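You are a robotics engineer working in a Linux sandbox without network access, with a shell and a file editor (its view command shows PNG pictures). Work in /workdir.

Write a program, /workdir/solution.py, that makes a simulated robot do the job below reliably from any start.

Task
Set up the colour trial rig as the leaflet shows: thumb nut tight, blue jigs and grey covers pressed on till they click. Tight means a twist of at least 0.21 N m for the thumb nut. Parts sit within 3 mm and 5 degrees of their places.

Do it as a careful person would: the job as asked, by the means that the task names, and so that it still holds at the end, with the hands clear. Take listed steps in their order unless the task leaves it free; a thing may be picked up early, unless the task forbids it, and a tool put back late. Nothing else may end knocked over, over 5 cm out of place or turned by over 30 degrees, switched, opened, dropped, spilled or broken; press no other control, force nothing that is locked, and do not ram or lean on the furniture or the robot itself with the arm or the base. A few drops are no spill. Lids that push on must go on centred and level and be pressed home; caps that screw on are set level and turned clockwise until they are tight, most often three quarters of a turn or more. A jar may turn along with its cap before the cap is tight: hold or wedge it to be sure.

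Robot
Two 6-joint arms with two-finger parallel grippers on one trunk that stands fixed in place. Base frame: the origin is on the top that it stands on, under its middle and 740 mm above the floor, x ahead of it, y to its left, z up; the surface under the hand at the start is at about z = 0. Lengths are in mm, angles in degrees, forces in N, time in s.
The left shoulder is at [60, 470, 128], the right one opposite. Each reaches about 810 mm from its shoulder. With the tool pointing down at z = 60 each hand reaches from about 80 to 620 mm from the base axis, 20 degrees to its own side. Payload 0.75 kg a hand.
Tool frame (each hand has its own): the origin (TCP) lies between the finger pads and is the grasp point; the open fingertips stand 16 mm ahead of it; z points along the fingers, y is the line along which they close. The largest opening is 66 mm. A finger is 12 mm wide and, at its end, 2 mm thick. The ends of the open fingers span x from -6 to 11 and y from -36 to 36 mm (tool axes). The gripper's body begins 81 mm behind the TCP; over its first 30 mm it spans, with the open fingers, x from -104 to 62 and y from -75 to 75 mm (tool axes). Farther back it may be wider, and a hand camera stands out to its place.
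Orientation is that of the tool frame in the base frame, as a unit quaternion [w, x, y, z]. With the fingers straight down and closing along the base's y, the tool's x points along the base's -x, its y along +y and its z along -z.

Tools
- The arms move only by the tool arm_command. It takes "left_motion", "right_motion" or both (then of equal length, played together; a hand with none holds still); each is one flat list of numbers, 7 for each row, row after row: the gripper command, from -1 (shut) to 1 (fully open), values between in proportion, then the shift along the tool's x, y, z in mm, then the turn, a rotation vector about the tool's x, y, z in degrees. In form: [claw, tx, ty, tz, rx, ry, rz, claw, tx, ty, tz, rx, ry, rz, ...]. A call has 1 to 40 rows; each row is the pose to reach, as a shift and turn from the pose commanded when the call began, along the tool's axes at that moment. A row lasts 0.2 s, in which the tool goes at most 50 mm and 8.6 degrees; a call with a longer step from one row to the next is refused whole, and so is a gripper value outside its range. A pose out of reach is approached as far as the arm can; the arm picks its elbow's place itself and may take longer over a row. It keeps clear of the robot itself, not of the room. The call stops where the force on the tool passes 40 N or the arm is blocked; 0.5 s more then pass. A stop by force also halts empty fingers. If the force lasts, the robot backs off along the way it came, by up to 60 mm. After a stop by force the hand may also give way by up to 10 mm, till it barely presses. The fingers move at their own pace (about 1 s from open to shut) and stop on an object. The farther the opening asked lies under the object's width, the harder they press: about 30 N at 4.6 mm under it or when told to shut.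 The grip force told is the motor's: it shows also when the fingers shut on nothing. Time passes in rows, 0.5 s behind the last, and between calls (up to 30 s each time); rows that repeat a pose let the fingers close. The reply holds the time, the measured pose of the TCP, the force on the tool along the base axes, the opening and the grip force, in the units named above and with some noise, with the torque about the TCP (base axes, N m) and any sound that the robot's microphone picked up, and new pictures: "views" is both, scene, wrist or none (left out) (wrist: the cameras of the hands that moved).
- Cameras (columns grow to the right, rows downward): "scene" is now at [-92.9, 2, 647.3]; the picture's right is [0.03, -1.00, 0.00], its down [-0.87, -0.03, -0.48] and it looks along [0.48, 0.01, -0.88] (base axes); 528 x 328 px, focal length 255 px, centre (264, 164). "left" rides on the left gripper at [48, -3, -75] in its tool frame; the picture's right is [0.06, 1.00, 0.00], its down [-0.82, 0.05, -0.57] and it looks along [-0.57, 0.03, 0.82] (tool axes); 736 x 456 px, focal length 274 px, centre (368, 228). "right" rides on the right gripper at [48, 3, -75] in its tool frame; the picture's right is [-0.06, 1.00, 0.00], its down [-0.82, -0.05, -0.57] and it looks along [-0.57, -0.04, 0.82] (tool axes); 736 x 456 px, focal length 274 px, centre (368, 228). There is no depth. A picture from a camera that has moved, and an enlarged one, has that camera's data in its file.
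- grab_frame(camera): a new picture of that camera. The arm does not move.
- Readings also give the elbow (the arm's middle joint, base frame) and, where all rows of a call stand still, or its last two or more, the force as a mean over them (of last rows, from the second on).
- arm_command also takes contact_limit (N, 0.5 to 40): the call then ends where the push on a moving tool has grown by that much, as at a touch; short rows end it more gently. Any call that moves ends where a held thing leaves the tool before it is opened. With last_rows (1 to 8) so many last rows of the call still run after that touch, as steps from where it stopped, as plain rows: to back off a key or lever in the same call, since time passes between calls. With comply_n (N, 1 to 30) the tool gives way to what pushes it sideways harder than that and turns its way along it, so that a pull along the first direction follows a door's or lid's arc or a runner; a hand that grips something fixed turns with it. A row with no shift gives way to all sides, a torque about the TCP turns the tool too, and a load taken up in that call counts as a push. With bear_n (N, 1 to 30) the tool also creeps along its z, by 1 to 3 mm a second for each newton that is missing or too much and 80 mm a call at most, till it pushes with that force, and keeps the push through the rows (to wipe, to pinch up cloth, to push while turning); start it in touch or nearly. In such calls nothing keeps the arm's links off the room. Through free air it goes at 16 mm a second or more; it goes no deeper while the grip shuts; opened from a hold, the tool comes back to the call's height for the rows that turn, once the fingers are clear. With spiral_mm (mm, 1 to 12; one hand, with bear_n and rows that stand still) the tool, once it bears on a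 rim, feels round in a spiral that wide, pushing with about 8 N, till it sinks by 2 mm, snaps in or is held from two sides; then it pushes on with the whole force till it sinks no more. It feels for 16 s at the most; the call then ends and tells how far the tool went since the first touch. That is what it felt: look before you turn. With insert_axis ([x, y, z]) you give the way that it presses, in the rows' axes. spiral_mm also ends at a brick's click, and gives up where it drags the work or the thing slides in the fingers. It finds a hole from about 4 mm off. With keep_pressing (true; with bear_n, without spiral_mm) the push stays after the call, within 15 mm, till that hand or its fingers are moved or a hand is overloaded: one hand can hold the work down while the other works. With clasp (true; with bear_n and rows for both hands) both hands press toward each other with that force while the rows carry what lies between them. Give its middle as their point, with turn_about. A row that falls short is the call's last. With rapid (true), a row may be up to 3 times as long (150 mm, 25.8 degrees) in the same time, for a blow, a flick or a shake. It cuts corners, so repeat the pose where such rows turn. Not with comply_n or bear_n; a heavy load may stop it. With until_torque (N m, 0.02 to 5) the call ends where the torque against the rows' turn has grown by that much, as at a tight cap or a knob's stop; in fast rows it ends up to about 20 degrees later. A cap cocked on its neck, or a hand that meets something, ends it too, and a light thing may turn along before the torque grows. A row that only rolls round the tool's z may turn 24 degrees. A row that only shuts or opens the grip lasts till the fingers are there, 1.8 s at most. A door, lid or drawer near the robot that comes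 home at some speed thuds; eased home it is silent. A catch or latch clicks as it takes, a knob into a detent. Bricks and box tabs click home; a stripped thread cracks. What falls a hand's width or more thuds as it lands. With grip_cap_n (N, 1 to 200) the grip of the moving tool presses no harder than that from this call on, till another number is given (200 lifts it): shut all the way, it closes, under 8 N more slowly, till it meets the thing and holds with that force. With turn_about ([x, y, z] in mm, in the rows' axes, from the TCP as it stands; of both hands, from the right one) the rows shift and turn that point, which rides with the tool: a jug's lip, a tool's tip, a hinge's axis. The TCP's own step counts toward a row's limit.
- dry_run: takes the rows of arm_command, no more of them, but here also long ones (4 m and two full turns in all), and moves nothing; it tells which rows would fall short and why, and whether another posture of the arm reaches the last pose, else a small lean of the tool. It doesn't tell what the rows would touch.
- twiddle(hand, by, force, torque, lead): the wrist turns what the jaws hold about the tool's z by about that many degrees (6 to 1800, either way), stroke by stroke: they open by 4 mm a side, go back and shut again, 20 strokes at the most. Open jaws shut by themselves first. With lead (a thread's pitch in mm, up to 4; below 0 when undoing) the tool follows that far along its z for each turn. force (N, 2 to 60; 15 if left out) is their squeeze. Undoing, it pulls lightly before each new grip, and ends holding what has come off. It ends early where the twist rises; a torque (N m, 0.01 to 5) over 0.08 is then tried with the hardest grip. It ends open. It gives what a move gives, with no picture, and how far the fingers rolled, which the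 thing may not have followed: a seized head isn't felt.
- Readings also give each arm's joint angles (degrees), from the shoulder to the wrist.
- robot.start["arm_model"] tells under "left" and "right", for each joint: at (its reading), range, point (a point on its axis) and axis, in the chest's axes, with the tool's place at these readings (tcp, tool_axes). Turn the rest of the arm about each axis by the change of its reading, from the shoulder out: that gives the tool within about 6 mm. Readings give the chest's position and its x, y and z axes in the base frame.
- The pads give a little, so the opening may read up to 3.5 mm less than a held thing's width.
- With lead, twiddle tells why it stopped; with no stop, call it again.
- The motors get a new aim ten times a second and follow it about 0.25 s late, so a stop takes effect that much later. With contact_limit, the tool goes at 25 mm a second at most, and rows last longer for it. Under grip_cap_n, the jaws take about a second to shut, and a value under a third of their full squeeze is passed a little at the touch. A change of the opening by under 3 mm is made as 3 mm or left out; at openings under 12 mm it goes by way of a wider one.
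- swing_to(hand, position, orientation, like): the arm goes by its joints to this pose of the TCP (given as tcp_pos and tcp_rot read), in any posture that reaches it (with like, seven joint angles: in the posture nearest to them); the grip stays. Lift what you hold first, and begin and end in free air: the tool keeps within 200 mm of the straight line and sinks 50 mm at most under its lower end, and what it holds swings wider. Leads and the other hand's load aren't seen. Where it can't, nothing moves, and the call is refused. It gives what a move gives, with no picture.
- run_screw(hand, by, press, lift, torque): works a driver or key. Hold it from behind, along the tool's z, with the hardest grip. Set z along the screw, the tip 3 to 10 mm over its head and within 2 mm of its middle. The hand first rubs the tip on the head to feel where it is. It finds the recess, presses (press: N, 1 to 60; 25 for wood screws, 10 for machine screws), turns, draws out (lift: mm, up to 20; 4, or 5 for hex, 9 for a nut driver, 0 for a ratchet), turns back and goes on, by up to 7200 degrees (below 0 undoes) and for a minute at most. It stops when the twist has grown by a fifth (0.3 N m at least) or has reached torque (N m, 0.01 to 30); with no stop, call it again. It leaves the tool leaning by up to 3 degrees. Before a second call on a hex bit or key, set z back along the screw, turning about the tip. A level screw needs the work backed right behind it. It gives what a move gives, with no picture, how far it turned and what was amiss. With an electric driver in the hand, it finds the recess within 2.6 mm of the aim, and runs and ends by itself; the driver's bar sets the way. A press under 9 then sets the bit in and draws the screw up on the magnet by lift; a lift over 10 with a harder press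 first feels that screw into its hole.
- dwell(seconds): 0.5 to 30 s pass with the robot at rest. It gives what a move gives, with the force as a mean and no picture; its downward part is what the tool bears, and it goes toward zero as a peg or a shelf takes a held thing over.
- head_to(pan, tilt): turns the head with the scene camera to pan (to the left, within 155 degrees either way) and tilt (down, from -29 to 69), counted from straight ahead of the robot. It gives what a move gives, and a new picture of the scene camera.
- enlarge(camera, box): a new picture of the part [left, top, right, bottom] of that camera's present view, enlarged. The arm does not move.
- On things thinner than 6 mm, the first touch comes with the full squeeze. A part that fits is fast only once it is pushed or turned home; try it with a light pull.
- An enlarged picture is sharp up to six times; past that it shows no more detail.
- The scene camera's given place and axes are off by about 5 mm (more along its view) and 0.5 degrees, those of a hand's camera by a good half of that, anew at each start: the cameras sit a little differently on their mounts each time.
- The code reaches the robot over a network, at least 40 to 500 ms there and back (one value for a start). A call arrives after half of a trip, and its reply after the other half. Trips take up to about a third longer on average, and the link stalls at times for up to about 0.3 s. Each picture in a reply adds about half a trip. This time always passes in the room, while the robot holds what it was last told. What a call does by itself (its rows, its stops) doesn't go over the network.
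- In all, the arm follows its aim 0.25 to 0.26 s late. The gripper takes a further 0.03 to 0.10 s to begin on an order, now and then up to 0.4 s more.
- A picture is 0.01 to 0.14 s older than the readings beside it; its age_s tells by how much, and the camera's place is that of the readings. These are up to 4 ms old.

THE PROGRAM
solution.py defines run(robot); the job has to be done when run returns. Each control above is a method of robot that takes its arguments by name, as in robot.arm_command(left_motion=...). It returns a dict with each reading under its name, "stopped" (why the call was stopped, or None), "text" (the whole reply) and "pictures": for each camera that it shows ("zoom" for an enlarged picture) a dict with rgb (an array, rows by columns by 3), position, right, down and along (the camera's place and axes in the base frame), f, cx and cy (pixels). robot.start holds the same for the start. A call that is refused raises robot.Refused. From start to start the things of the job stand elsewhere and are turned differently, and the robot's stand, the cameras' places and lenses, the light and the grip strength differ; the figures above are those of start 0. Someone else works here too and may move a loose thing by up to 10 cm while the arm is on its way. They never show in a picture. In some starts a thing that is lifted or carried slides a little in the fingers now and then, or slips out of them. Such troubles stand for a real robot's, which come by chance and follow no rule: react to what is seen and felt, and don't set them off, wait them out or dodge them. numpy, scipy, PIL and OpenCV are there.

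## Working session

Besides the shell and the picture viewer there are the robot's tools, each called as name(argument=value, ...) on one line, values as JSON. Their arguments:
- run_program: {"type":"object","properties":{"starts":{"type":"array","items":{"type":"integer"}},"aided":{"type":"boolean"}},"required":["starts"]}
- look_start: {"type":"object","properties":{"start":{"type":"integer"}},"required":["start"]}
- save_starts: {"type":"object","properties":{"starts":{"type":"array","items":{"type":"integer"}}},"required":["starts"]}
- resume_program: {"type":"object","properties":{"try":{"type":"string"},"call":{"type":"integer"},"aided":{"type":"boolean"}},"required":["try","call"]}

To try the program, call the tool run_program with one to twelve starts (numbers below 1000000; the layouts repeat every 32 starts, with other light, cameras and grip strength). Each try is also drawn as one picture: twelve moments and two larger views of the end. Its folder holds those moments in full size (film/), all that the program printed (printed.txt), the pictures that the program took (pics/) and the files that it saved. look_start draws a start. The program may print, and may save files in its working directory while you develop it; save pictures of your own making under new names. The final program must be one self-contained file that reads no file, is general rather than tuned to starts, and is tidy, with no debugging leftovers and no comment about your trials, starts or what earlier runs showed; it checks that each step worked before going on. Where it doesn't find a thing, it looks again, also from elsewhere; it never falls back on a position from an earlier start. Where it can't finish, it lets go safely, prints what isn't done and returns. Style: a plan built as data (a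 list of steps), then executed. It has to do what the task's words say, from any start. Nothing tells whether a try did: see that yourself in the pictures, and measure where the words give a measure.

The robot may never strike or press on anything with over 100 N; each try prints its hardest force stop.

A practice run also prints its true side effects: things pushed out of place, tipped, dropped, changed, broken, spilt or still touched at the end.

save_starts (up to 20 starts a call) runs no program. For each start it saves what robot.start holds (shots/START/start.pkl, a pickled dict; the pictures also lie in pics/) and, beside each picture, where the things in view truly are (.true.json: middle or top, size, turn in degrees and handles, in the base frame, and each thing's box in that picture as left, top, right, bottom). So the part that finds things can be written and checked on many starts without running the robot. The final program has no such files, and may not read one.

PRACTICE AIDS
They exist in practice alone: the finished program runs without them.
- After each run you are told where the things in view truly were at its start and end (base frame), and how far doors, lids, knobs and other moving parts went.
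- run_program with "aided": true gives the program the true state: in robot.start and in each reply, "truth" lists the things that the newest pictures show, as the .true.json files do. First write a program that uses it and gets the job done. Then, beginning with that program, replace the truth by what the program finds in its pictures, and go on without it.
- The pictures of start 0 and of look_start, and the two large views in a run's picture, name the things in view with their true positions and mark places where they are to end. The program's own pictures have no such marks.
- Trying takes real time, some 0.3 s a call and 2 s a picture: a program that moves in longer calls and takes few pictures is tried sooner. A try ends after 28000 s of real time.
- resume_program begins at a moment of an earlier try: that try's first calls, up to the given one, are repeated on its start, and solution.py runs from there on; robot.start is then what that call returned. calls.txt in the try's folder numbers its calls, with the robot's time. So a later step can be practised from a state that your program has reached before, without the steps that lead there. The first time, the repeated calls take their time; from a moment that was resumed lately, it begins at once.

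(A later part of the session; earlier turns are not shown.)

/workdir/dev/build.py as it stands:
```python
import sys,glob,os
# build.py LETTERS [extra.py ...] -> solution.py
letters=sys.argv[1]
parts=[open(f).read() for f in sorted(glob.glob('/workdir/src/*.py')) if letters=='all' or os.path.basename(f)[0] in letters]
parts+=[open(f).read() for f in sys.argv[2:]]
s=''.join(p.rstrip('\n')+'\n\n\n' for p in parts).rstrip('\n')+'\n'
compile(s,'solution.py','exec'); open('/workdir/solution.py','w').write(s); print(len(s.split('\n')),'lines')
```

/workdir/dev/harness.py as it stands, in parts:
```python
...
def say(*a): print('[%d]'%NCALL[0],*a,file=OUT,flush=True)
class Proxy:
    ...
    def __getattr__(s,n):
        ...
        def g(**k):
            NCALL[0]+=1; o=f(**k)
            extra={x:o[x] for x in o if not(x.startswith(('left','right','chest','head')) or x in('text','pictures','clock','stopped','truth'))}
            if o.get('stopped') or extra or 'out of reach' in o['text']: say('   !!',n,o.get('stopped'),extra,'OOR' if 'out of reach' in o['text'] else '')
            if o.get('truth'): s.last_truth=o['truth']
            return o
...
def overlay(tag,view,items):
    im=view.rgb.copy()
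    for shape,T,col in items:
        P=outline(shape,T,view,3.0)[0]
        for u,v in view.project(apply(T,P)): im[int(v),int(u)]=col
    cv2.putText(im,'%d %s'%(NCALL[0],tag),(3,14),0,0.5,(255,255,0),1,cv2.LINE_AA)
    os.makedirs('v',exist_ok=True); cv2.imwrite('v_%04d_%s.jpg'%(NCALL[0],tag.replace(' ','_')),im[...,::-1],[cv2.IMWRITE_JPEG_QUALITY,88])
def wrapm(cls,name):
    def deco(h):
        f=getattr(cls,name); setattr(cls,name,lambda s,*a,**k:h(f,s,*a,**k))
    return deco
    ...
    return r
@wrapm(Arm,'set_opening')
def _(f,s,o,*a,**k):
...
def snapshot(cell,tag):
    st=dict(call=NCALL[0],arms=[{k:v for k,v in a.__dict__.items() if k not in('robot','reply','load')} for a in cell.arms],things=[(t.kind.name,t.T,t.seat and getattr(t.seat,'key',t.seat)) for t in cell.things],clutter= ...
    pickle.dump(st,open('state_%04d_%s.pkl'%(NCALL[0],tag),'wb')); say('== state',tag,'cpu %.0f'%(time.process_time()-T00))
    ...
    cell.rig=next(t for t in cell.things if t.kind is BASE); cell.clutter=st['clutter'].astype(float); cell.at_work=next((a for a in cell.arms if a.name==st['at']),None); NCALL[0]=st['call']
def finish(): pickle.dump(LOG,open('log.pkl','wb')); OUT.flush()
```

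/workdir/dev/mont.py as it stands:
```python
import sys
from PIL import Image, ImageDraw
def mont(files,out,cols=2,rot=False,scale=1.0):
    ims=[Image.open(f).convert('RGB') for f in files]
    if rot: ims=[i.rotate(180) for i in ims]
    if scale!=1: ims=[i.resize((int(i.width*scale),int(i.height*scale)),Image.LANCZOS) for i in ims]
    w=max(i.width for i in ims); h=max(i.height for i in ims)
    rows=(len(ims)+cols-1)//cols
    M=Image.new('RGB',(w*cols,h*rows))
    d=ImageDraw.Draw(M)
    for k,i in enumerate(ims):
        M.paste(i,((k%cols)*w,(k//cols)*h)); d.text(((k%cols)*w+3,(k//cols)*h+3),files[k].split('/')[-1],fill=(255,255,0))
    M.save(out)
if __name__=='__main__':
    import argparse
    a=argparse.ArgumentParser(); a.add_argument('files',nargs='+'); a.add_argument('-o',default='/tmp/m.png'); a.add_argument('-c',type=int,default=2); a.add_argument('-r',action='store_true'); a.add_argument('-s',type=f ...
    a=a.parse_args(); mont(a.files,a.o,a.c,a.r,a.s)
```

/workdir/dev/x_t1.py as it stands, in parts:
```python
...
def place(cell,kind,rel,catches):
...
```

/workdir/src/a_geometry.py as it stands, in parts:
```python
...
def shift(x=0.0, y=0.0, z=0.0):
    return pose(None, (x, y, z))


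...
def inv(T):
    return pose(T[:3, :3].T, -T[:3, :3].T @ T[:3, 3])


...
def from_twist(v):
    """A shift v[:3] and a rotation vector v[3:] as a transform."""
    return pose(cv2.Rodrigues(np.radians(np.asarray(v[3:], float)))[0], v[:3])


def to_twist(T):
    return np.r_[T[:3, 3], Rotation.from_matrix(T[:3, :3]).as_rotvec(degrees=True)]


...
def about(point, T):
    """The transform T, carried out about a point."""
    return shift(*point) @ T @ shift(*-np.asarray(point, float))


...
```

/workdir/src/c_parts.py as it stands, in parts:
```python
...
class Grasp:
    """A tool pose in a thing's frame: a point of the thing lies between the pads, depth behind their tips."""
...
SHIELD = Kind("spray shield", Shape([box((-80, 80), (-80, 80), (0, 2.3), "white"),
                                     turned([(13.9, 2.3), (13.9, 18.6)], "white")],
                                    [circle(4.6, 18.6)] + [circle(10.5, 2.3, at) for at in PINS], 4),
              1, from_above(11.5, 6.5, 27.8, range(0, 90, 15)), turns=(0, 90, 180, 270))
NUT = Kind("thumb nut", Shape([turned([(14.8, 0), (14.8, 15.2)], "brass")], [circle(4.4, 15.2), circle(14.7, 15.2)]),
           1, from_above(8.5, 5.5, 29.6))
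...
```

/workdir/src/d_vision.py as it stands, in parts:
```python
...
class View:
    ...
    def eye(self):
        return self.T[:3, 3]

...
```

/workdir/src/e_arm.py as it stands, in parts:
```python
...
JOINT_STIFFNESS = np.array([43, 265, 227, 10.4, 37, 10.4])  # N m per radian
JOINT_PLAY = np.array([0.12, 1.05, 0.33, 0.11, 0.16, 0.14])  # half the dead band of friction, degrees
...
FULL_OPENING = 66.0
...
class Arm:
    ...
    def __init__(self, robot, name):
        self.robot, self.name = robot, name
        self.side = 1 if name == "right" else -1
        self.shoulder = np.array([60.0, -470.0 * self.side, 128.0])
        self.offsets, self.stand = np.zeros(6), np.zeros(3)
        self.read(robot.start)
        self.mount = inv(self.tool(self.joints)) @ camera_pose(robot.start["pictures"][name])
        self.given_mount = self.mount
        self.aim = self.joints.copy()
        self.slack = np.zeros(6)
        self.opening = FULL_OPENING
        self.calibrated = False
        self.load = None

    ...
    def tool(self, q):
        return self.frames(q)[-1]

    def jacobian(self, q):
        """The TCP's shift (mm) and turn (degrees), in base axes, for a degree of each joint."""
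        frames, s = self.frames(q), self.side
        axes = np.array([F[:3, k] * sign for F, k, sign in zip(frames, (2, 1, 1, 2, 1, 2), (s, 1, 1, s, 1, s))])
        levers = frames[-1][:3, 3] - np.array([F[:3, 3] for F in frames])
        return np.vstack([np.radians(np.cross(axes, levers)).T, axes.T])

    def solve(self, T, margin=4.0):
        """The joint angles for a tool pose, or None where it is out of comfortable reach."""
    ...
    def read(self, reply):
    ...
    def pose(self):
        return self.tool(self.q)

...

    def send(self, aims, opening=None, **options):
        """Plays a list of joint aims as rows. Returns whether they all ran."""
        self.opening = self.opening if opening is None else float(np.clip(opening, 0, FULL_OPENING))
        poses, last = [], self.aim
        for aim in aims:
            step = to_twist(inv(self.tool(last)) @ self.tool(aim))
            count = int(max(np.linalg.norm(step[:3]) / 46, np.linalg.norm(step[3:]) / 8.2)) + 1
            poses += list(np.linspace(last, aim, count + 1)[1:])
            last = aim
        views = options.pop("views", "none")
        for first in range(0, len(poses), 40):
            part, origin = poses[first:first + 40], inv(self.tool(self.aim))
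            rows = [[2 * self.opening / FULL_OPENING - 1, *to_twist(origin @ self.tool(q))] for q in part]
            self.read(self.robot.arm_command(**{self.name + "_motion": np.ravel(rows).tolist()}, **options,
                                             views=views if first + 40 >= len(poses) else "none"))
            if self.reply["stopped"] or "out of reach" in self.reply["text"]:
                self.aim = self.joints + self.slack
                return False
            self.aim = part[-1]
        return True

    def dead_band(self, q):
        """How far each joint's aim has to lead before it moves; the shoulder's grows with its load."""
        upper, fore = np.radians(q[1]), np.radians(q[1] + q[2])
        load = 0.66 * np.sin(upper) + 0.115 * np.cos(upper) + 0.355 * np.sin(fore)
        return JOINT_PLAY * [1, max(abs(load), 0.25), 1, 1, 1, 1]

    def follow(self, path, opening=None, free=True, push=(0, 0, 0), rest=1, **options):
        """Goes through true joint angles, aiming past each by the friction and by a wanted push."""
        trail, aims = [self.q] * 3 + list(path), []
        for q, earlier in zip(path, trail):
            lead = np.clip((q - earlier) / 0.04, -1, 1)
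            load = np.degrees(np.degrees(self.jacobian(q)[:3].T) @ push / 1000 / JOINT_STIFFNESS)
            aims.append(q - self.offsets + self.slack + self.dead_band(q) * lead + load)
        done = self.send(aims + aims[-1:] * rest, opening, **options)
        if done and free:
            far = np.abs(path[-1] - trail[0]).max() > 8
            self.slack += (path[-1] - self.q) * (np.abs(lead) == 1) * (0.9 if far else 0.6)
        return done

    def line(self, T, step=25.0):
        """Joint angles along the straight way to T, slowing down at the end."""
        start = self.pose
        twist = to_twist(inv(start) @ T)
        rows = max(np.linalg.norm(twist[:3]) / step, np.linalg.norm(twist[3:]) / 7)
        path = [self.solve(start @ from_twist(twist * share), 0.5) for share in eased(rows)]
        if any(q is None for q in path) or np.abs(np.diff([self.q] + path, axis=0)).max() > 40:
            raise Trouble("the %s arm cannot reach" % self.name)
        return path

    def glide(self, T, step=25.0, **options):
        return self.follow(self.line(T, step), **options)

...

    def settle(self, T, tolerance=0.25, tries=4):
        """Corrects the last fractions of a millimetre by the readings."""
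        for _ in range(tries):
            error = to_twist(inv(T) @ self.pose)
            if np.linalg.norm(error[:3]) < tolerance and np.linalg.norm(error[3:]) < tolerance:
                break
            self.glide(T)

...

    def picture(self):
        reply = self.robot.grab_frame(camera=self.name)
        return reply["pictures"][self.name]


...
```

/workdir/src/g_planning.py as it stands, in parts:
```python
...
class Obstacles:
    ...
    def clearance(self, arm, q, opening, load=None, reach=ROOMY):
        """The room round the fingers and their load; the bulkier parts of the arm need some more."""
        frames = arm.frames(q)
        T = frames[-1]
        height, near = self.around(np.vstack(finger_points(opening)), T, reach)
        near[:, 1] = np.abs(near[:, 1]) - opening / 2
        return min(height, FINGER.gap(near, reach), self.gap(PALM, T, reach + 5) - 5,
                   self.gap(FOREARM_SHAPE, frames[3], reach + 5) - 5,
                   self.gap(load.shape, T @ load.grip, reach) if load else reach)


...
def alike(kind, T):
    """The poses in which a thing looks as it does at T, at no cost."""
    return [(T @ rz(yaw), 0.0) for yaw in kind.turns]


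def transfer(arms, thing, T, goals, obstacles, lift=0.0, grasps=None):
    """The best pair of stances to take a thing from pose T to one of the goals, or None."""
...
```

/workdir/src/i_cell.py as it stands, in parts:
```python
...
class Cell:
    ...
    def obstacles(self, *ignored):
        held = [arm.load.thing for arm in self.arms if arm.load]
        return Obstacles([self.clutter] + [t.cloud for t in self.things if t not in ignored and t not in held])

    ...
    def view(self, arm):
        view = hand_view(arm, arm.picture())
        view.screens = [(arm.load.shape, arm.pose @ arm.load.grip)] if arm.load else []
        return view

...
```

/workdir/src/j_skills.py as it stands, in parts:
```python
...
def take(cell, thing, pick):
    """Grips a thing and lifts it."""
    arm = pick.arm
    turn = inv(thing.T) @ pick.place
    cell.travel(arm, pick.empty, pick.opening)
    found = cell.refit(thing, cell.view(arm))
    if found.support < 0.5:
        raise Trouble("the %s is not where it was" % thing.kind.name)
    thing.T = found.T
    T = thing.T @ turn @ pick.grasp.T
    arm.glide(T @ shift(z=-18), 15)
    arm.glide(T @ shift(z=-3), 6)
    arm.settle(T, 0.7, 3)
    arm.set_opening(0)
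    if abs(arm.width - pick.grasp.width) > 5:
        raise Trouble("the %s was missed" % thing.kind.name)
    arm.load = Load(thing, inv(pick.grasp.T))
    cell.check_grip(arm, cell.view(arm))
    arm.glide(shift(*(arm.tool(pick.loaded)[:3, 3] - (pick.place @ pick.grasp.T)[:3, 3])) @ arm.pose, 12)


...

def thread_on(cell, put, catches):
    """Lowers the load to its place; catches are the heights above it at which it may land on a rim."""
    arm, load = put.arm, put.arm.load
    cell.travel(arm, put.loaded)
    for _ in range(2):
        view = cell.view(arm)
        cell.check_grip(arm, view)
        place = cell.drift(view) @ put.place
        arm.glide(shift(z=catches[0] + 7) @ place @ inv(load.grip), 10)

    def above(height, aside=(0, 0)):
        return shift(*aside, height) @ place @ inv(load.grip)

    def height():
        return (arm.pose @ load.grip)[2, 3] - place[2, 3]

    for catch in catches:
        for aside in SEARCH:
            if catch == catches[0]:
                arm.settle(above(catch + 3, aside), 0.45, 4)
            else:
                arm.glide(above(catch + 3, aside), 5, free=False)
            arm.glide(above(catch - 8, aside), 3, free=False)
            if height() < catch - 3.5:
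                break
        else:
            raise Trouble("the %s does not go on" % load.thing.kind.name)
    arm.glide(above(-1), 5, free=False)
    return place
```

```bash
cd /workdir && sed -i 's/self.gap(FOREARM_SHAPE, frames\[3\]/self.gap(FOREARM_SHAPE, frames[2]/' src/g_planning.py && python3 dev/build.py all dev/harness.py dev/x_t1.py && python3 dev/fake.py
```

```text
1208 lines
drive wheel 1 left cost 0.8 lean 0 38 38 [ 58.  -2. 119.   0.  62.  -7.] [58. 38. 47.  0. 94. -2.] 0.9s 0.0s [300, 116, 91, 131, 151, 151]
wheel spindle 4 right cost 0.9 lean 10 32 32 [85. 37. 59.  1. 74. -6.] [62. 25. 77. -0. 68.  3.] 0.8s 0.1s [300, 117, 101, 142, 142, 117]
wheel spindle 3 left cost 0.0 lean 0 32 32 [ 18. -14. 130.  -0.  64.   3.] [60. 25. 77.  0. 78. -0.] 0.2s 0.0s [300, 116, 101, 141, 141, 116]
wheel spindle 2 left cost 1.7 lean 20 32 32 [16. 29. 76. -0. 55.  1.] [57. 35. 62.  1. 63. -4.] 0.4s 0.1s [300, 118, 99, 208, 208, 118]
wheel spindle 1 left cost 0.0 lean 0 32 32 [ 69. -20. 135.   0.  64.  -6.] [52. 35. 59. -0. 86.  7.] 0.1s 0.1s [300, 116, 101, 141, 141, 116]
spray shield 1 left cost 1.1 lean 0 41.8 41.8 [ 33.  22.  88.   0.  70. -14.] [58. 38. 47. -0. 95. 13.] 0.3s 0.0s [300, 116, 81, 151, 151, 151]
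thumb nut 1 left cost 1.8 lean 0 43.6 43.6 [71. 27. 81. -0. 73. 71.] [58. 38. 50.  0. 92. -2.] 0.7s 0.1s [300, 116, 79, 119, 138, 138]
drip cone 4 left cost 0.4 lean 0 40 40 [ 72.  14. 100.   0.  67.  -3.] [52. 35. 51. -0. 94.  7.] 0.9s 0.1s [300, 116, 87, 157, 159, 159]
drip cone 3 right cost 1.0 lean 10 40 40 [ 76.   9. 107.  -0.  54.   2.] [54. 34. 54.  1. 82. -6.] 1.3s 0.1s [300, 117, 87, 158, 160, 160]
drip cone 2 right cost 2.1 lean 20 40 40 [ 39.  32.  73.  13.  59. -41.] [67. 33. 57. -3. 70.  7.] 0.7s 0.1s [300, 118, 84, 158, 160, 160]
drip cone 1 right cost 0.0 lean 0 40 40 [ 42.  11. 103.   0.  66.  -3.] [62. 32. 57. -0. 91.  2.] 0.1s 0.0s [300, 116, 87, 127, 159, 159]
```

run_program(starts=[0], aided=true)

```text
start 0: the program ran to its end; ended at 293 s after 140 calls; force stops 1, the hardest at 40 N; side effects: none; picture: runs/018_start0/film.png
truly, at the start (base frame, mm): drive wheel middle [228.0, 205.0, 12.0], turned -20.0 degrees; spray shield middle [435.0, 223.0, 10.0], turned -2.0 degrees; wheel spindle middle [300.0, 390.0, 41.0], turned 118.0 degrees; drip cone middle [469.0, -65.0, 10.0], turned -49.0 degrees; wheel spindle middle [138.0, 262.0, 41.0], turned -170.0 degrees; drip cone middle [160.0, -61.0, 10.0], turned 20.0 degrees; wheel spindle middle [109.0, 98.0, 41.0], turned -74.0 degrees; drip cone middle [350.0, -211.0, 10.0], turned 166.0 degrees; wheel spindle middle [614.0, 316.0, 41.0], turned 70.0 degrees; drip cone middle [183.0, 88.0, 10.0], turned -50.0 degrees; thumb nut middle [212.0, 21.0, 8.0], turned 163.0 degrees; trial jig middle [504.0, 87.0, 8.0], turned -43.0 degrees; primed cover middle [259.0, -108.0, 12.0], turned -170.0 degrees; trial jig middle [513.0, -449.0, 8.0], turned 133.0 degrees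; primed cover middle [308.0, -461.0, 12.0], turned 0.0 degrees; trial jig middle [109.0, -179.0, 8.0], turned 68.0 degrees
truly, at the end (base frame, mm): drive wheel middle [339.0, 20.0, 42.0], turned -30.0 degrees; spray shield middle [435.0, 223.0, 10.0], turned -2.0 degrees; wheel spindle middle [296.0, -22.0, 71.0], turned 74.0 degrees; drip cone middle [469.0, -65.0, 10.0], turned -49.0 degrees; wheel spindle middle [296.0, 62.0, 71.0], turned -155.0 degrees; drip cone middle [160.0, -61.0, 10.0], turned 20.0 degrees; wheel spindle middle [381.0, -22.0, 71.0], turned -130.0 degrees; drip cone middle [350.0, -211.0, 10.0], turned 166.0 degrees; wheel spindle middle [633.0, 315.0, 41.0], turned 70.0 degrees; drip cone middle [183.0, 88.0, 10.0], turned -50.0 degrees; thumb nut middle [212.0, 21.0, 8.0], turned 163.0 degrees; trial jig middle [504.0, 87.0, 8.0], turned -43.0 degrees; primed cover middle [259.0, -108.0, 12.0], turned -170.0 degrees; trial jig middle [513.0, -449.0, 8.0], turned 133.0 degrees; primed cover middle [308.0, -461.0, 12.0], turned 0.0 degrees; trial jig middle [109.0, -179.0, 8.0], turned 68.0 degrees
drive wheel [0.2 0.2 0.2 0.7 0.7 0. ]
wheel spindle [-0.1  0.2 -0.8  0.2 -0.6 -0. ]
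wheel spindle [ 0.8  0.3 -0.3  0.1 -0.4  0. ]
wheel spindle [ 0.2  0.4  0.5 -0.2 -0.8 -0. ]
Traceback (most recent call last):
  File "solution.py", line 1204, in run
    for x,y in PINS[::-1]: place(cell,SPINDLE,shift(x,y,30),[22]); snapshot(cell,'spindle')
                           ~~~~~^^^^^^^^^^^^^^^^^^^^^^^^^^^^^^^^^
  File "solution.py", line 1193, in place
    take(cell,t,pick); P=thread_on(cell,put,catches); say(' at',to_twist(inv(P)@put.arm.pose@put.arm.load.grip).round(1))
    ~~~~^^^^^^^^^^^^^
  File "solution.py", line 1078, in take
    raise Trouble("the %s was missed" % thing.kind.name)
<run_path>.Trouble: the wheel spindle was missed
```

```bash
cd /workdir && cat runs/018_start0/trace.txt | sed -n '19,200p' | cut -c1-170
```

```text
[19]   r n=7 to [414.9 -33.4 164. ] err [-0.4  0.1 -0.7] 0.5deg F [-8. -7. -3.] w 66.0 
[20]    !! grab_frame None {'taken': ''} 
[20] [ 0.85  0.25 -0.07 -3.66  1.32 -1.81] [ 0.69  1.75 -0.36] (336.9 17.3 0.2 | tilt 0.1 yaw -0.2)
[21]   r n=31 to [ 200. -520.  300.] err [-2.7 -1.3 -3.4] 1.2deg F [ 3. -1.  3.] w 66.0 
[22]   l n=24 to [291.6  46.6 184.2] err [-6.  -5.  -4.2] 0.5deg F [-4.  7. -2.] w 66.0 
[23]    !! grab_frame None {'taken': ''} 
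[24]   l n=16 to [297.4 114.3 152.8] err [-0.  -1.1  2.8] 0.5deg F [ 5. -4. -0.] w 66.0 
[25]    !! grab_frame None {'taken': ''} 
[26]   l n=19 to [396.   91.  160.7] err [ 0.1 -2.2 -2.7] 0.7deg F [-10.   7.  -3.] w 66.0 
[27]    !! grab_frame None {'taken': ''} 
[28]   l n=25 to [285.4  73.8 173.4] err [0.3 2.7 1.1] 0.9deg F [ 3. -7.  1.] w 66.0 
[29]    !! grab_frame None {'taken': ''} 
[30]   l n=12 to [374.5 100.4 163. ] err [-0.5 -1.   1.7] 0.8deg F [-6.  4. -2.] w 66.0 
[31]    !! grab_frame None {'taken': ''} 
[32]   l n=13 to [333.4  -9.1 191.6] err [ 0.  -1.3 -3.1] 0.4deg F [-5. 11. -4.] w 66.0 
[33]    !! grab_frame None {'taken': ''} 
[34]   l n=35 to [254.7 -29.8 164.8] err [ 0.2  0.5 -2.8] 0.8deg F [-4. 14. -4.] w 66.0 
[35]    !! grab_frame None {'taken': ''} 
[36]   l n=7 to [238.5  27.2 160.5] err [-0.2 -0.8  7.6] 1.4deg F [ 3. -9.  1.] w 66.0 
[37]    !! grab_frame None {'taken': ''} 
[38]   l n=23 to [425.6  81.3 148.3] err [ 2.  -1.4  0.6] 0.7deg F [3. 0. 3.] w 66.0 
[39]    !! grab_frame None {'taken': ''} 
[39] [ 1.34  0.44 -0.52 -3.46 -1.11 -0.97] [-1.27 -3.23 -0.3 ] (338.7 18.6 0.4 | tilt 0.1 yaw -0.5)
[39] == state cal cpu 9
[39] PLACE drive wheel left cost 0.8 lean 0 38 38 [ 57.  -2. 120.  -0.  62.   7.] [58. 38. 47.  0. 95. -2.]
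[40]   l n=28 to [229.4 203.3  90.8] err [-0.5  1.9  2.9] 0.7deg F [ 0. -0.  3.] w 38.0 
[41]    !! grab_frame None {'taken': ''} 
[41]  refit drive wheel 1.00 n=224 (230.4 204.1 0.3 | tilt 0.1 yaw -20.0) moved [ 2.4 -0.9  0.3]
[42]   l n=5 to [231.8 202.4  49.1] err [1.8 0.6 0.7] 0.3deg F [ 1. -1.  4.] w 38.0 
[43]   l n=5 to [231.8 202.4  34.1] err [-0.1  0.4 -0.3] 0.2deg F [1. 0. 3.] w 38.0 
[44]   l n=1 to [231.8 202.4  31.1] err [ 0.1  0.1 -0.3] 0.2deg F [ 1. -2.  3.] w 38.0 
[45]   open 0.0 -> 22.5  30N moved [-0.3  0.4 -1. ]
[46]    !! grab_frame None {'taken': ''} 
[46]  grip 0.94 n=228 change [ 0.6  0.   1.3  0.  -0.1  0. ]
[47]   l n=4 to [231.6 202.9  44.8] err [-2.   1.6 -2.5] 0.6deg F [-1.  1. -6.] w 22.5 
[48]   l n=16 to [339.9  16.7 151.2] err [-0.2 -1.3 -5.7] 0.7deg F [-8. 11. -4.] w 22.5 
[49]    !! grab_frame None {'taken': ''} 
[49]  grip 0.96 n=228 change [ 0.1 -0.  -0.1 -0.  -0.2 -0. ]
[49]  drift [ 0.14 -0.03 -0.25 -0.07 -0.05 -0.02]
[50]   l n=4 to [339.7  17.2 128.7] err [-0.1  0.2  1. ] 0.1deg F [  9. -12.   1.] w 22.5 
[51]    !! grab_frame None {'taken': ''} 
[51]  grip 0.97 n=228 change [ 0.  0.  0.  0. -0.  0.]
[51]  drift [ 0.37 -0.1  -0.09 -0.   -0.02  0.  ]
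[52]   l n=1 to [340.   17.  128.8] err [-0.   0.3 -0.2] 0.3deg F [-7. 10. -2.] w 22.5 
[53]   l n=3 to [340.   17.  124.8] err [ 0.4 -0.2 -1.3] 0.3deg F [ 2. -3.  3.] w 22.5 
[54]   l n=1 to [340.   17.  124.8] err [-0.   0.5  0.4] 0.3deg F [-7. 11. -4.] w 22.5 
[55]   l n=1 to [340.   17.  124.8] err [-0.9 -0.2  0.6] 0.2deg F [ 4. -6. -1.] w 22.5 
[56]   l n=1 to [340.   17.  124.8] err [-0.2 -1.2  0.8] 0.3deg F [ 7. -9.  0.] w 22.5 
[57]   l n=6 to [340.   17.  113.8] err [-0.1 -0.2 -2.3] 0.1deg F [ 1. -3.  2.] w 22.5 
[58]   l n=7 to [340.   17.   87.8] err [ 0.2 -0.1 -0.1] 0.2deg F [ 2. -2.  2.] w 22.5 
[59]   l n=6 to [340.   17.   76.8] err [-0.5  0.4 -3. ] 0.2deg F [-5.  8. -2.] w 22.5 
[60]   l n=5 to [340.   17.   58.8] err [-0.1 -0.5  0.3] 0.1deg F [ 3. -6.  6.] w 22.5 
[60]  at [ 0.4 -0.4 -0.7 -0.1 -0.  -0.1]
[61]   open 38.0 -> 38.2  0N moved [-2.9 -0.9 -0.9]
[62]   l n=8 to [337.4  15.3 118.2] err [-0.3  0.1 -0.3] 0.2deg F [ 0.  0. -4.] w 38.5 
[63]    !! grab_frame None {'taken': ''} 
[63]  refit drive wheel 0.94 n=226 (339.4 18.4 30.5 | tilt 1.0 yaw -60.5) moved [ 0.2 -0.2  0.2]
[63] == state wheel cpu 10
[63] PLACE wheel spindle left cost 0.9 lean 10 32 32 [ 18. -23. 138.  -1.  54.   4.] [64. 33. 63. -1. 74.  4.]
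[64]   l n=17 to [290.9 392.4 101.2] err [-1.  -1.1  2.4] 1.3deg F [1. 1. 4.] w 32.5 
[65]    !! grab_frame None {'taken': ''} 
[65]  refit wheel spindle 0.90 n=152 (303.9 389.0 0.2 | tilt 0.0 yaw 0.0) moved [ 3.9 -1.   0.2]
[66]   l n=6 to [301.8 389.6  60. ] err [-0.9 -2.  -0.1] 0.8deg F [-0. -1.  2.] w 32.5 
[67]   l n=5 to [304.3 388.9  45.2] err [-0.8  0.3  0.1] 0.5deg F [1. 0. 2.] w 32.5 
[68]   l n=1 to [304.8 388.8  42.2] err [ 1.4 -0.3 -0.1] 0.2deg F [ 2. -1.  3.] w 32.5 
[69]   l n=1 to [304.8 388.8  42.2] err [-0.5 -0.2 -0.6] 0.1deg F [ 5. -2. -1.] w 32.5 
[70]   l n=1 to [304.8 388.8  42.2] err [-1.2  0.3 -0.5] 0.3deg F [-3.  2. -1.] w 32.5 
[71]   open 0.0 -> 16.5  30N moved [0.8 0.2 0.4]
[72]    !! grab_frame None {'taken': ''} 
[72]  grip 0.95 n=173 change [ 1.   0.   0.1 -0.1 -0.6 -0. ]
[73]   l n=4 to [304.3 389.3  57.2] err [-0.4  0.5 -1.1] 0.2deg F [-1.  0. -5.] w 16.5 
[74]   l n=23 to [296.6 -24.4 117.5] err [ 4.   1.2 -3.8] 1.4deg F [ 0. -2.  1.] w 16.5 
[75]    !! grab_frame None {'taken': ''} 
[75]  grip 0.93 n=173 change [ 0.2  0.  -3.3  0.1 -0.4  0. ]
[75]  drift [ 0.07 -0.06  0.5  -0.    0.22 -0.15]
[76]   l n=3 to [296.6 -23.9 105.3] err [ 3.3  1.1 -0.5] 1.2deg F [ 0. -2.  2.] w 16.5 
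[77]    !! grab_frame None {'taken': ''} 
[77]  grip 0.93 n=171 change [ 0.   0.1 -0.4  0.   0.3 -0. ]
[77]  drift [ 0.02 -0.11  0.5  -0.    0.26 -0.21]
[78]   l n=3 to [296.4 -23.7 105.7] err [ 2.7  0.7 -1.1] 0.5deg F [  6. -10.  -0.] w 16.5 
[79]   l n=3 to [296.4 -23.7 101.7] err [ 0.3 -0.1 -0.1] 0.3deg F [  7. -11.  -0.] w 16.5 
[80]   l n=6 to [296.4 -23.7  90.7] err [0.1 0.5 0.4] 0.3deg F [ 2. -3.  2.] w 16.5 
[81]   l n=6 to [296.4 -23.7  75.7] err [-0.   0.5  1. ] 0.3deg F [ 0. -2.  3.] w 16.5 
[81]  at [-0.3  0.3 -0.   0.1 -0.2  0.1]
[82]   open 32.0 -> 31.5  0N moved [-0.4 -0.  -1.2]
[83]   l n=7 to [291.7 -14.7 134.7] err [-0.4  1.5  0.3] 0.3deg F [ 0. -1. -4.] w 31.5 
[84]    !! grab_frame None {'taken': ''} 
[84]  refit wheel spindle 0.88 n=150 (296.2 -23.2 30.4 | tilt 0.4 yaw -60.7) moved [-0.2  0.5 -0.8]
[84] == state spindle cpu 12
[84] PLACE wheel spindle left cost 0.0 lean 0 32 32 [ 69. -21. 136.   0.  65.  -6.] [60. 24. 77.  0. 79. -1.]
[85]   l n=16 to [138.6 259.9 101.3] err [ 0.7 -0.5  2.5] 1.2deg F [ 0. -0.  3.] w 31.5 
[86]    !! grab_frame None {'taken': ''} 
[86]  refit wheel spindle 0.94 n=150 (141.0 261.8 0.3 | tilt 0.1 yaw 0.0) moved [ 3.  -0.2  0.3]
[87]   l n=5 to [141.5 259.7  59.6] err [ 0.4 -1.2  0.2] 0.3deg F [ 0. -1.  3.] w 31.5 
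[88]   l n=5 to [141.5 259.7  44.6] err [0.7 0.8 0.1] 0.1deg F [ 0. -1.  2.] w 31.5 
[89]   l n=1 to [141.5 259.7  41.6] err [0.5 0.2 0. ] 0.1deg F [ 1. -0.  2.] w 31.5 
[90]   open 0.0 -> 16.8  31N moved [-0.8  0.2 -0.9]
[91]    !! grab_frame None {'taken': ''} 
[91]  grip 0.94 n=155 change [ 0.6  0.1  0.9 -0.   0.2 -0. ]
[92]   l n=4 to [141.2 260.   55.8] err [-1.   2.4 -2.1] 0.5deg F [ 1.  0. -6.] w 16.8 
[93]   l n=18 to [297.9  59.4 116.7] err [-0.6 -1.2 -2.8] 0.5deg F [ 0. -2.  2.] w 16.8 
[94]    !! grab_frame None {'taken': ''} 
[94]  grip 0.92 n=154 change [ 0.  -0.1  0.2  0.1 -0.7 -0. ]
[94]  drift [-0.    0.24  0.25  0.05 -0.03 -0.06]
[95]   l n=4 to [297.7  59.9  99.8] err [-1.3 -0.4 -0.9] 0.3deg F [ 0. -2.  1.] w 16.8 
[96]    !! grab_frame None {'taken': ''} 
[96]  grip 0.92 n=153 change [-0.1 -0.   0.2 -0.1  0.3  0. ]
[96]  drift [-0.13  0.09  0.42  0.   -0.02 -0.07]
[97]   l n=1 to [297.6  59.9  99.8] err [ 0.1  0.2 -1.7] 0.3deg F [ 6. -9.  0.] w 16.8 
[98]   l n=1 to [297.6  59.9  95.8] err [-0.4  0.3  1. ] 0.3deg F [ 0. -2.  2.] w 16.8 
[99]   l n=1 to [297.6  59.9  95.8] err [-0.   0.2 -0.6] 0.3deg F [ 4. -7. -1.] w 16.8 
[100]   l n=1 to [297.6  59.9  95.8] err [ 0.5  0.4 -0.4] 0.2deg F [ 1. -0. -4.] w 16.8 
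[101]   l n=1 to [297.6  59.9  95.8] err [-0.9 -0.3 -0.2] 0.3deg F [-2.  3. -3.] w 16.8 
[102]   l n=6 to [297.6  59.9  84.8] err [ 0.1 -0.8  1.1] 0.2deg F [ 1. -2.  2.] w 16.8 
[103]   l n=6 to [297.6  59.9  69.8] err [ 0.4 -0.6  1.5] 0.3deg F [ 0. -1.  2.] w 16.8 
[103]  at [ 0.9  0.1  0.5  0.1 -0.2  0.1]
[104]   open 32.0 -> 31.8  0N moved [ 0.3  0.1 -0.7]
[105]   l n=7 to [298.1  59.2 130.6] err [-0.3  0.8  0.9] 0.1deg F [-1. -0. -4.] w 31.8 
[106]    !! grab_frame None {'taken': ''} 
[106]  refit wheel spindle 0.91 n=151 (297.3 61.0 30.6 | tilt 0.4 yaw -60.5) moved [ 0.5 -0.3 -0.3]
[106] == state spindle cpu 13
[106] PLACE wheel spindle right cost 1.1 lean 10 32 32 [ 82.  38.  58.   6.  76. -39.] [54. 33. 63.  1. 74. -6.]
[107]   l n=25 to [200. 520. 300.] err [-1.9  0.2  0.2] 1.3deg F [3. 0. 3.] w 31.8 
[108]   r n=34 to [113.7  89.8 101.2] err [-16.6   3.7  -1.5] 1.6deg F [-0.  1.  2.] w 32.0 
[109]    !! grab_frame None {'taken': ''} 
[109]  refit wheel spindle 0.91 n=154 (110.2 98.3 -0.2 | tilt 0.1 yaw -0.0) moved [ 1.2  0.2 -0.2]
[110]   r n=5 to [111.2  96.3  59.6] err [-18.6   4.6   6.9] 2.6deg F [ 0. -1. 11.] w 32.0 
[111]   r n=7 to [109.9  98.6  44.8] err [-9.3 -0.3 -4.4] 1.0deg F [-1. -0.  1.] w 32.0 
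[112]   r n=3 to [109.7  99.   41.9] err [-5.6 -0.3 -0.5] 0.5deg F [ 1.  7. -3.] w 32.0 
[113]   r n=3 to [109.7  99.   41.9] err [-2.4 -0.4 -0.6] 0.2deg F [-1. -6. -0.] w 32.0 
[114]   r n=1 to [109.7  99.   41.9] err [-1.1 -0.3 -0.6] 0.1deg F [-0. -5.  0.] w 32.0 
[115]   open 0.0 -> 16.5  31N moved [-0.2 -0.4 -0.5]
[116]    !! grab_frame None {'taken': ''} 
[116]  grip 0.98 n=165 change [-0.4  0.2  1.3 -0.1 -0.1  0. ]
[117]   r n=4 to [108.3  98.4  55.8] err [ 0.4 -0.8 -2.3] 0.6deg F [ 0.  2. -4.] w 16.5 
[118]   r n=20 to [381.5 -23.3 117.4] err [-1.6  0.7  1. ] 1.1deg F [1. 1. 2.] w 16.5 
[119]    !! grab_frame None {'taken': ''} 
[119]  grip 0.92 n=165 change [ 0.   0.  -0.1  0.  -0.5 -0. ]
[119]  drift [-0.27  0.55 -0.15 -0.01  0.11 -0.11]
[120]   r n=4 to [381.9 -22.3 100. ] err [-1.3  0.4  0.7] 1.1deg F [ 1. -0.  1.] w 16.5 
[121]    !! grab_frame None {'taken': ''} 
[121]  grip 0.93 n=165 change [-0.1  0.   0.2 -0.   0.  -0. ]
[121]  drift [-0.04  0.36 -0.42 -0.07  0.13 -0.09]
[122]   r n=3 to [382.2 -22.4  99.6] err [-1.1  0.3 -0.5] 0.7deg F [-5. -7. -1.] w 16.5 
[123]   r n=1 to [382.2 -22.4  95.6] err [-0.4  0.  -2.2] 0.1deg F [0. 1. 1.] w 16.5 
[124]   r n=1 to [382.2 -22.4  95.6] err [-1.5 -0.1 -0.1] 0.3deg F [ 3.  4. -4.] w 16.5 
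[125]   r n=1 to [382.2 -22.4  95.6] err [0.5 1.4 0.6] 0.5deg F [5. 8. 0.] w 16.5 
[126]   r n=1 to [382.2 -22.4  95.6] err [-0.4 -0.6  0.7] 0.2deg F [-1. -1.  1.] w 16.5 
[127]   r n=6 to [382.2 -22.4  84.6] err [0.2 0.5 1.3] 0.1deg F [-1.  0.  3.] w 16.5 
[128]   r n=6 to [382.2 -22.4  69.6] err [-0.2  0.5  1.7] 0.3deg F [-2. -2.  6.] w 16.5 
[128]  at [ 0.4  0.4  0.7 -0.1 -0.   0.3]
[129]   open 32.0 -> 31.5  0N moved [ 0.3 -0.5 -1.3]
[130]   r n=7 to [377.7 -30.6 129.2] err [ 0.7 -0.1  0.4] 0.4deg F [ 1.  1. -4.] w 31.5 
[131]    !! grab_frame None {'taken': ''} 
[131]  refit wheel spindle 0.93 n=151 (380.6 -23.5 30.3 | tilt 0.7 yaw 59.4) moved [-0.6 -0.   0.5]
[131] == state spindle cpu 15
[131] PLACE wheel spindle left cost 1.7 lean 20 32 32 [15. 29. 76. -0. 55.  0.] [52. 21. 85. -3. 54.  8.]
[132]   r n=27 to [ 200. -520.  300.] err [-4.  -3.3 -0.4] 1.1deg F [ 2. -1.  4.] w 31.5 
[133]   l n=21 to [593.8 321.4  99. ] err [ -4.5 -18.9  -4.2] 1.3deg F [2. 0. 2.] w 31.8 
[134]    !! grab_frame None {'taken': ''} 
[134]  refit wheel spindle 0.91 n=144 (617.1 312.2 -0.8 | tilt 0.1 yaw 0.0) moved [ 3.1 -3.7 -0.8]
[135]   l n=5 to [610.8 314.   58.7] err [ -5.5 -20.3   4.5] 1.2deg F [-9.  3.  6.] w 31.8 
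[136]   l n=7 to [615.7 312.6  44.7] err [  0.4 -19.   17.8] 2.7deg F [-11.   1.  18.] w 31.2 
[137]   l n=4 to [616.7 312.4  41.8] err [  0.5 -18.2  20.4] 3.1deg F [-11.  -1.  26.] w 31.0 
[138]   l n=4 to [616.7 312.4  41.8] err [  0.7 -18.2  20.2] 3.0deg F [-12.  -4.  30.] w 30.5 
[139]    !! arm_command stopped in row 5 (left hand): the force on the tool passed its limit at 40 N (the readings are from after the stop); the commanded pose is now the
[139]   l n=4 to [616.7 312.4  41.8] err [  0.6 -18.4  20.6] 3.0deg F [-3.  2.  5.] w 31.8 STOP
[140]    !! arm_command None {'stops so far': '1, the hardest at 40 N'} 
[140]   open 0.0 -> 0.0  24N moved [0.3 0.1 0.1]
```

```bash
cd /workdir && grep -n "!! arm" runs/018_start0/trace.txt | cut -c1-600; ls runs/018_start0 | grep -v '^v_' | tr '\n' ' '; python3 dev/mont.py runs/018_start0/v_00{41_refit,51_grip,51_rig,63_refit,77_grip,77_rig}.jpg -o /tmp/m1.png -c 3 -s 0.85; ls -l --time-style=full-iso runs/018_start0/solution.py runs/018_start0/film.png solution.py
```

```text
184:[139]    !! arm_command stopped in row 5 (left hand): the force on the tool passed its limit at 40 N (the readings are from after the stop); the commanded pose is now the measured one {'stops so far': '1, the hardest at 40 N', 'stopped in row 5 (left hand)': 'the force on the tool passed its limit at 40 N (the readings are from after the stop); the commanded pose is now the measured one'} 
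186:[140]    !! arm_command None {'stops so far': '1, the hardest at 40 N'} 
calls.txt film film.png log.pkl pics printed.txt solution.py state_0039_cal.pkl state_0063_wheel.pkl state_0084_spindle.pkl state_0106_spindle.pkl state_0131_spindle.pkl trace.txt v -rw-r--r-- 1 agent agent 1568661 1970-01-01 00:00:00.000000000 +0000 runs/018_start0/film.png
-rw-r--r-- 1 agent agent   56308 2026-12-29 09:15:57.138707453 +0000 runs/018_start0/solution.py
-rw-r--r-- 1 agent agent   56308 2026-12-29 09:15:23.108621819 +0000 solution.py
```

View /tmp/m1.png

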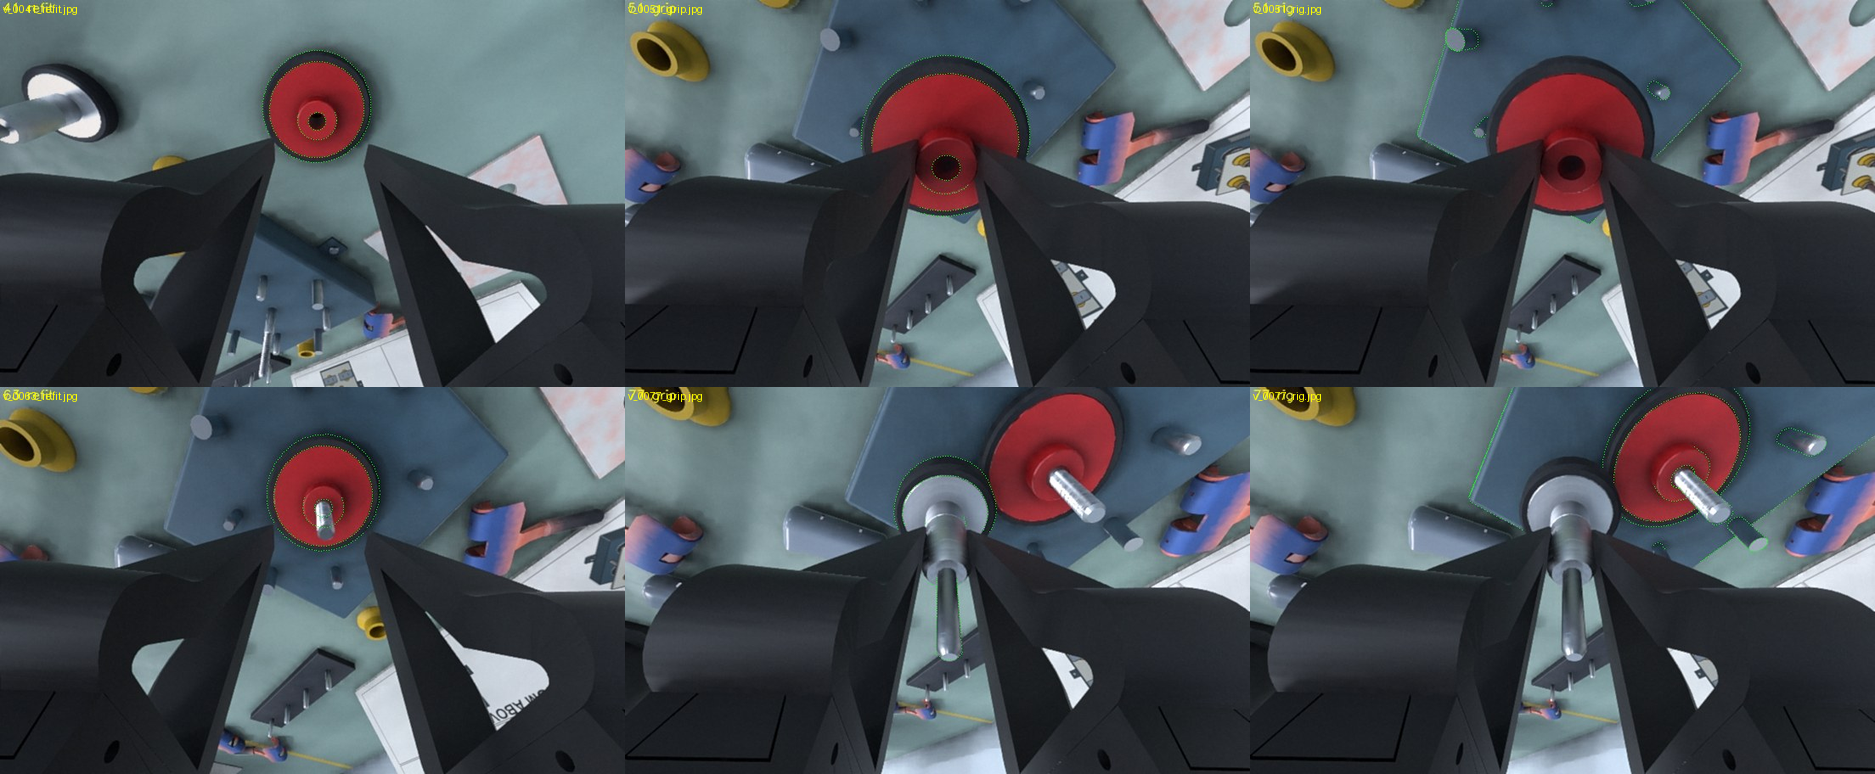

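```bash
cd /workdir && python3 - <<'E'
s=open('src/e_arm.py').read()
s=s.replace('''        self.aim = self.joints.copy()
        self.slack = np.zeros(6)
''','''        self.command = self.tool(self.joints)
        self.sag = np.zeros(6)
        self.doubt = np.diag(np.square(np.r_[3, 3, 3, 1, 1, 1, 0.05, 0.8, 0.6, 0.5, 0.5, 0.1]))
''')
a=s.index('    def send('); b=s.index('    def line(')
s=s[:a]+'''    def send(self, aims, opening=None, **options):
        """Plays a list of poses as rows. Returns whether they all ran."""
        self.opening = self.opening if opening is None else float(np.clip(opening, 0, FULL_OPENING))
        poses = []
        for last, aim in zip([self.command] + aims, aims):
            step = to_twist(inv(last) @ aim)
            count = int(max(np.linalg.norm(step[:3]) / 46, np.linalg.norm(step[3:]) / 8.2)) + 1
            poses += [last @ from_twist(step * (k + 1) / count) for k in range(count)]
        for first in range(0, len(poses), 40):
            part, origin = poses[first:first + 40], inv(self.command)
            rows = [[2 * self.opening / FULL_OPENING - 1, *to_twist(origin @ T)] for T in part]
            self.read(self.robot.arm_command(**{self.name + "_motion": np.ravel(rows).tolist()}, **options))
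            if self.reply["stopped"] or "out of reach" in self.reply["text"]:
                self.lose_track(5)
                return False
            self.command = part[-1]
            self.blur(0.3, 0.12)
        return True

    def lever(self):
        """How a twist about the shoulder shows at the commanded TCP."""
        A = np.eye(6)
        A[:3, 3:] = np.radians(np.cross(np.eye(3), self.command[:3, 3] - self.shoulder)).T
        return A

    def blur(self, mm, degrees):
        spread = np.linalg.inv(self.lever()) * np.repeat((mm, degrees), 3)
        self.doubt[:6, :6] += spread @ spread.T

    def lose_track(self, mm):
        """The robot has changed its command by itself, to about where the tool is."""
        self.command = self.tool(self.joints)
        self.doubt[:6, :], self.doubt[:, :6] = 0, 0
        self.blur(mm, mm / 6)

    def learn(self, goal, lead, travel):
        """A Kalman step: a miss is put down to the command having drifted, and to the joints' sag."""
        self.doubt[6:, 6:] += np.diag(np.square(min(travel, 60) * np.array([0, 3, 3, 3, 3, 1]) / 1000))
        H = np.c_[np.linalg.solve(self.jacobian(self.joints), self.lever()), -np.eye(6)]
        noise = 0.05 + self.dead_band(goal) * np.where(np.abs(lead) == 1, 0.08, 0.8)
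        gain = self.doubt @ H.T @ np.linalg.inv(H @ self.doubt @ H.T + np.diag(noise ** 2))
        change = gain @ (self.q - goal)
        self.doubt -= gain @ H @ self.doubt
        self.command = about(self.shoulder, from_twist(change[:6])) @ self.command
        self.sag += change[6:]

    def dead_band(self, q):
        """How far each joint's aim has to lead before it moves; the shoulder's grows with its load."""
        upper, fore = np.radians(q[1]), np.radians(q[1] + q[2])
        load = 0.66 * np.sin(upper) + 0.115 * np.cos(upper) + 0.355 * np.sin(fore)
        return JOINT_PLAY * [1, max(abs(load), 0.25), 1, 1, 1, 1]

    def follow(self, path, opening=None, free=True, push=(0, 0, 0), rest=1, **options):
        """Goes through true joint angles, aiming past each by the friction and by a wanted push."""
        trail, aims = [self.q] * 3 + list(path), []
        for q, earlier in zip(path, trail):
            lead = np.clip((q - earlier) / 0.04, -1, 1)
            load = np.degrees(np.degrees(self.jacobian(q)[:3].T) @ push / 1000 / JOINT_STIFFNESS)
            aims.append(self.tool(q - self.offsets + self.sag + self.dead_band(q) * lead + load))
        done = self.send(aims + aims[-1:] * rest, opening, **options)
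        if done and free:
            self.learn(path[-1], lead, np.abs(path[-1] - trail[0])[1:5].max())
        return done

'''+s[b:]
a=s.index('    def settle('); b=s.index('    def picture(')
s=s[:a]+'''    def settle(self, T, across, along, tries=4):
        """Corrects the tool's place by the readings, till it is within so many mm across and along the vertical."""
        for _ in range(tries):
            error = self.pose[:3, 3] - T[:3, 3]
            if np.hypot(*error[:2]) < across and abs(error[2]) < along:
                return
            self.glide(T)

    def set_opening(self, opening, **options):
        return self.send([self.command] * 3, opening, **options)

'''+s[b:]
open('src/e_arm.py','w').write(s)

s=open('src/j_skills.py').read()
s=s.replace('''    arm.glide(T @ shift(z=-18), 15)
    arm.glide(T @ shift(z=-3), 6)
    arm.settle(T, 0.7, 3)
''','''    back = np.linalg.norm(arm.tool(pick.empty)[:3, 3] - (pick.place @ pick.grasp.T)[:3, 3])
    arm.settle(T @ shift(z=12 - back), 2, 3)
    arm.glide(T @ shift(z=-8), 12)
    arm.glide(T, 5)
    arm.settle(T, 1.2, 1.0, 3)
''').replace("arm.settle(above(catch + 3, aside), 0.45, 4)","arm.settle(above(catch + 3, aside), 0.5, 2)")
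open('src/j_skills.py','w').write(s)

s=open('dev/harness.py').read()
s=s.replace("'pictures','clock','stopped','truth')","'pictures','clock','stopped','truth','taken','stops so far')")
s=s.replace('''@wrapm(Arm,'set_opening')''','''MOT=[]
@wrapm(Arm,'send')
def _(f,s,aims,*a,**k):
    c=s.command; j=s.joints; r=f(s,aims,*a,**k); MOT.append(dict(call=NCALL[0],arm=s.name,step=inv(c)@aims[-1],j0=j,j=s.joints,ok=r,stand=s.stand,force=s.force,n=len(aims),load=s.load and s.load.thing.kind.name,clock=s.reply['clock'])); return r
@wrapm(Arm,'learn')
def _(f,s,goal,lead,travel):
    MOT[-1].update(goal=goal-s.offsets,lead=lead,travel=travel); f(s,goal,lead,travel)
@wrapm(Arm,'set_opening')''')
s=s.replace("def finish(): ","def finish(): pickle.dump(MOT,open('mot.pkl','wb')); ")
s=s.replace("    os.makedirs('v',exist_ok=True); ","    ")
open('dev/harness.py','w').write(s)

s=open('dev/x_t1.py').read()
s=s.replace('''snapshot(cell,'spindle')
''','''snapshot(cell,'spindle')
        place(cell,SHIELD,shift(z=55),[56,37,26]); snapshot(cell,'shield')
        t=next(t for t in cell.things if t.kind is NUT)
        pick,put=transfer(cell.arms,t,t.T,alike(NUT,cell.rig.T@shift(z=74)),cell.obstacles(t),18,[Grasp((0,0,8.5),np.eye(4),5.5,29.6,middle=0)])
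        take(cell,t,pick); P=thread_on(cell,put,[18],stop=True); a=put.arm
        for k in range(4):
            r=robot.twiddle(hand=a.name,by=1800,force=15,torque=0.3,lead=1.25); a.read(r); say(r['text']); say(to_twist(inv(P)@a.pose@a.load.grip)); overlay('nut',cell.view(a),[])
''')
open('dev/x_t1.py','w').write(s)
s=open('src/j_skills.py').read()
s=s.replace("def thread_on(cell, put, catches):","def thread_on(cell, put, catches, stop=False):").replace('''            if height() < catch - 3.5:''','''            if stop:
                return place
            if height() < catch - 3.5:''')
open('src/j_skills.py','w').write(s)
E
python3 dev/build.py all dev/harness.py dev/x_t1.py
```

```text
1250 lines
```

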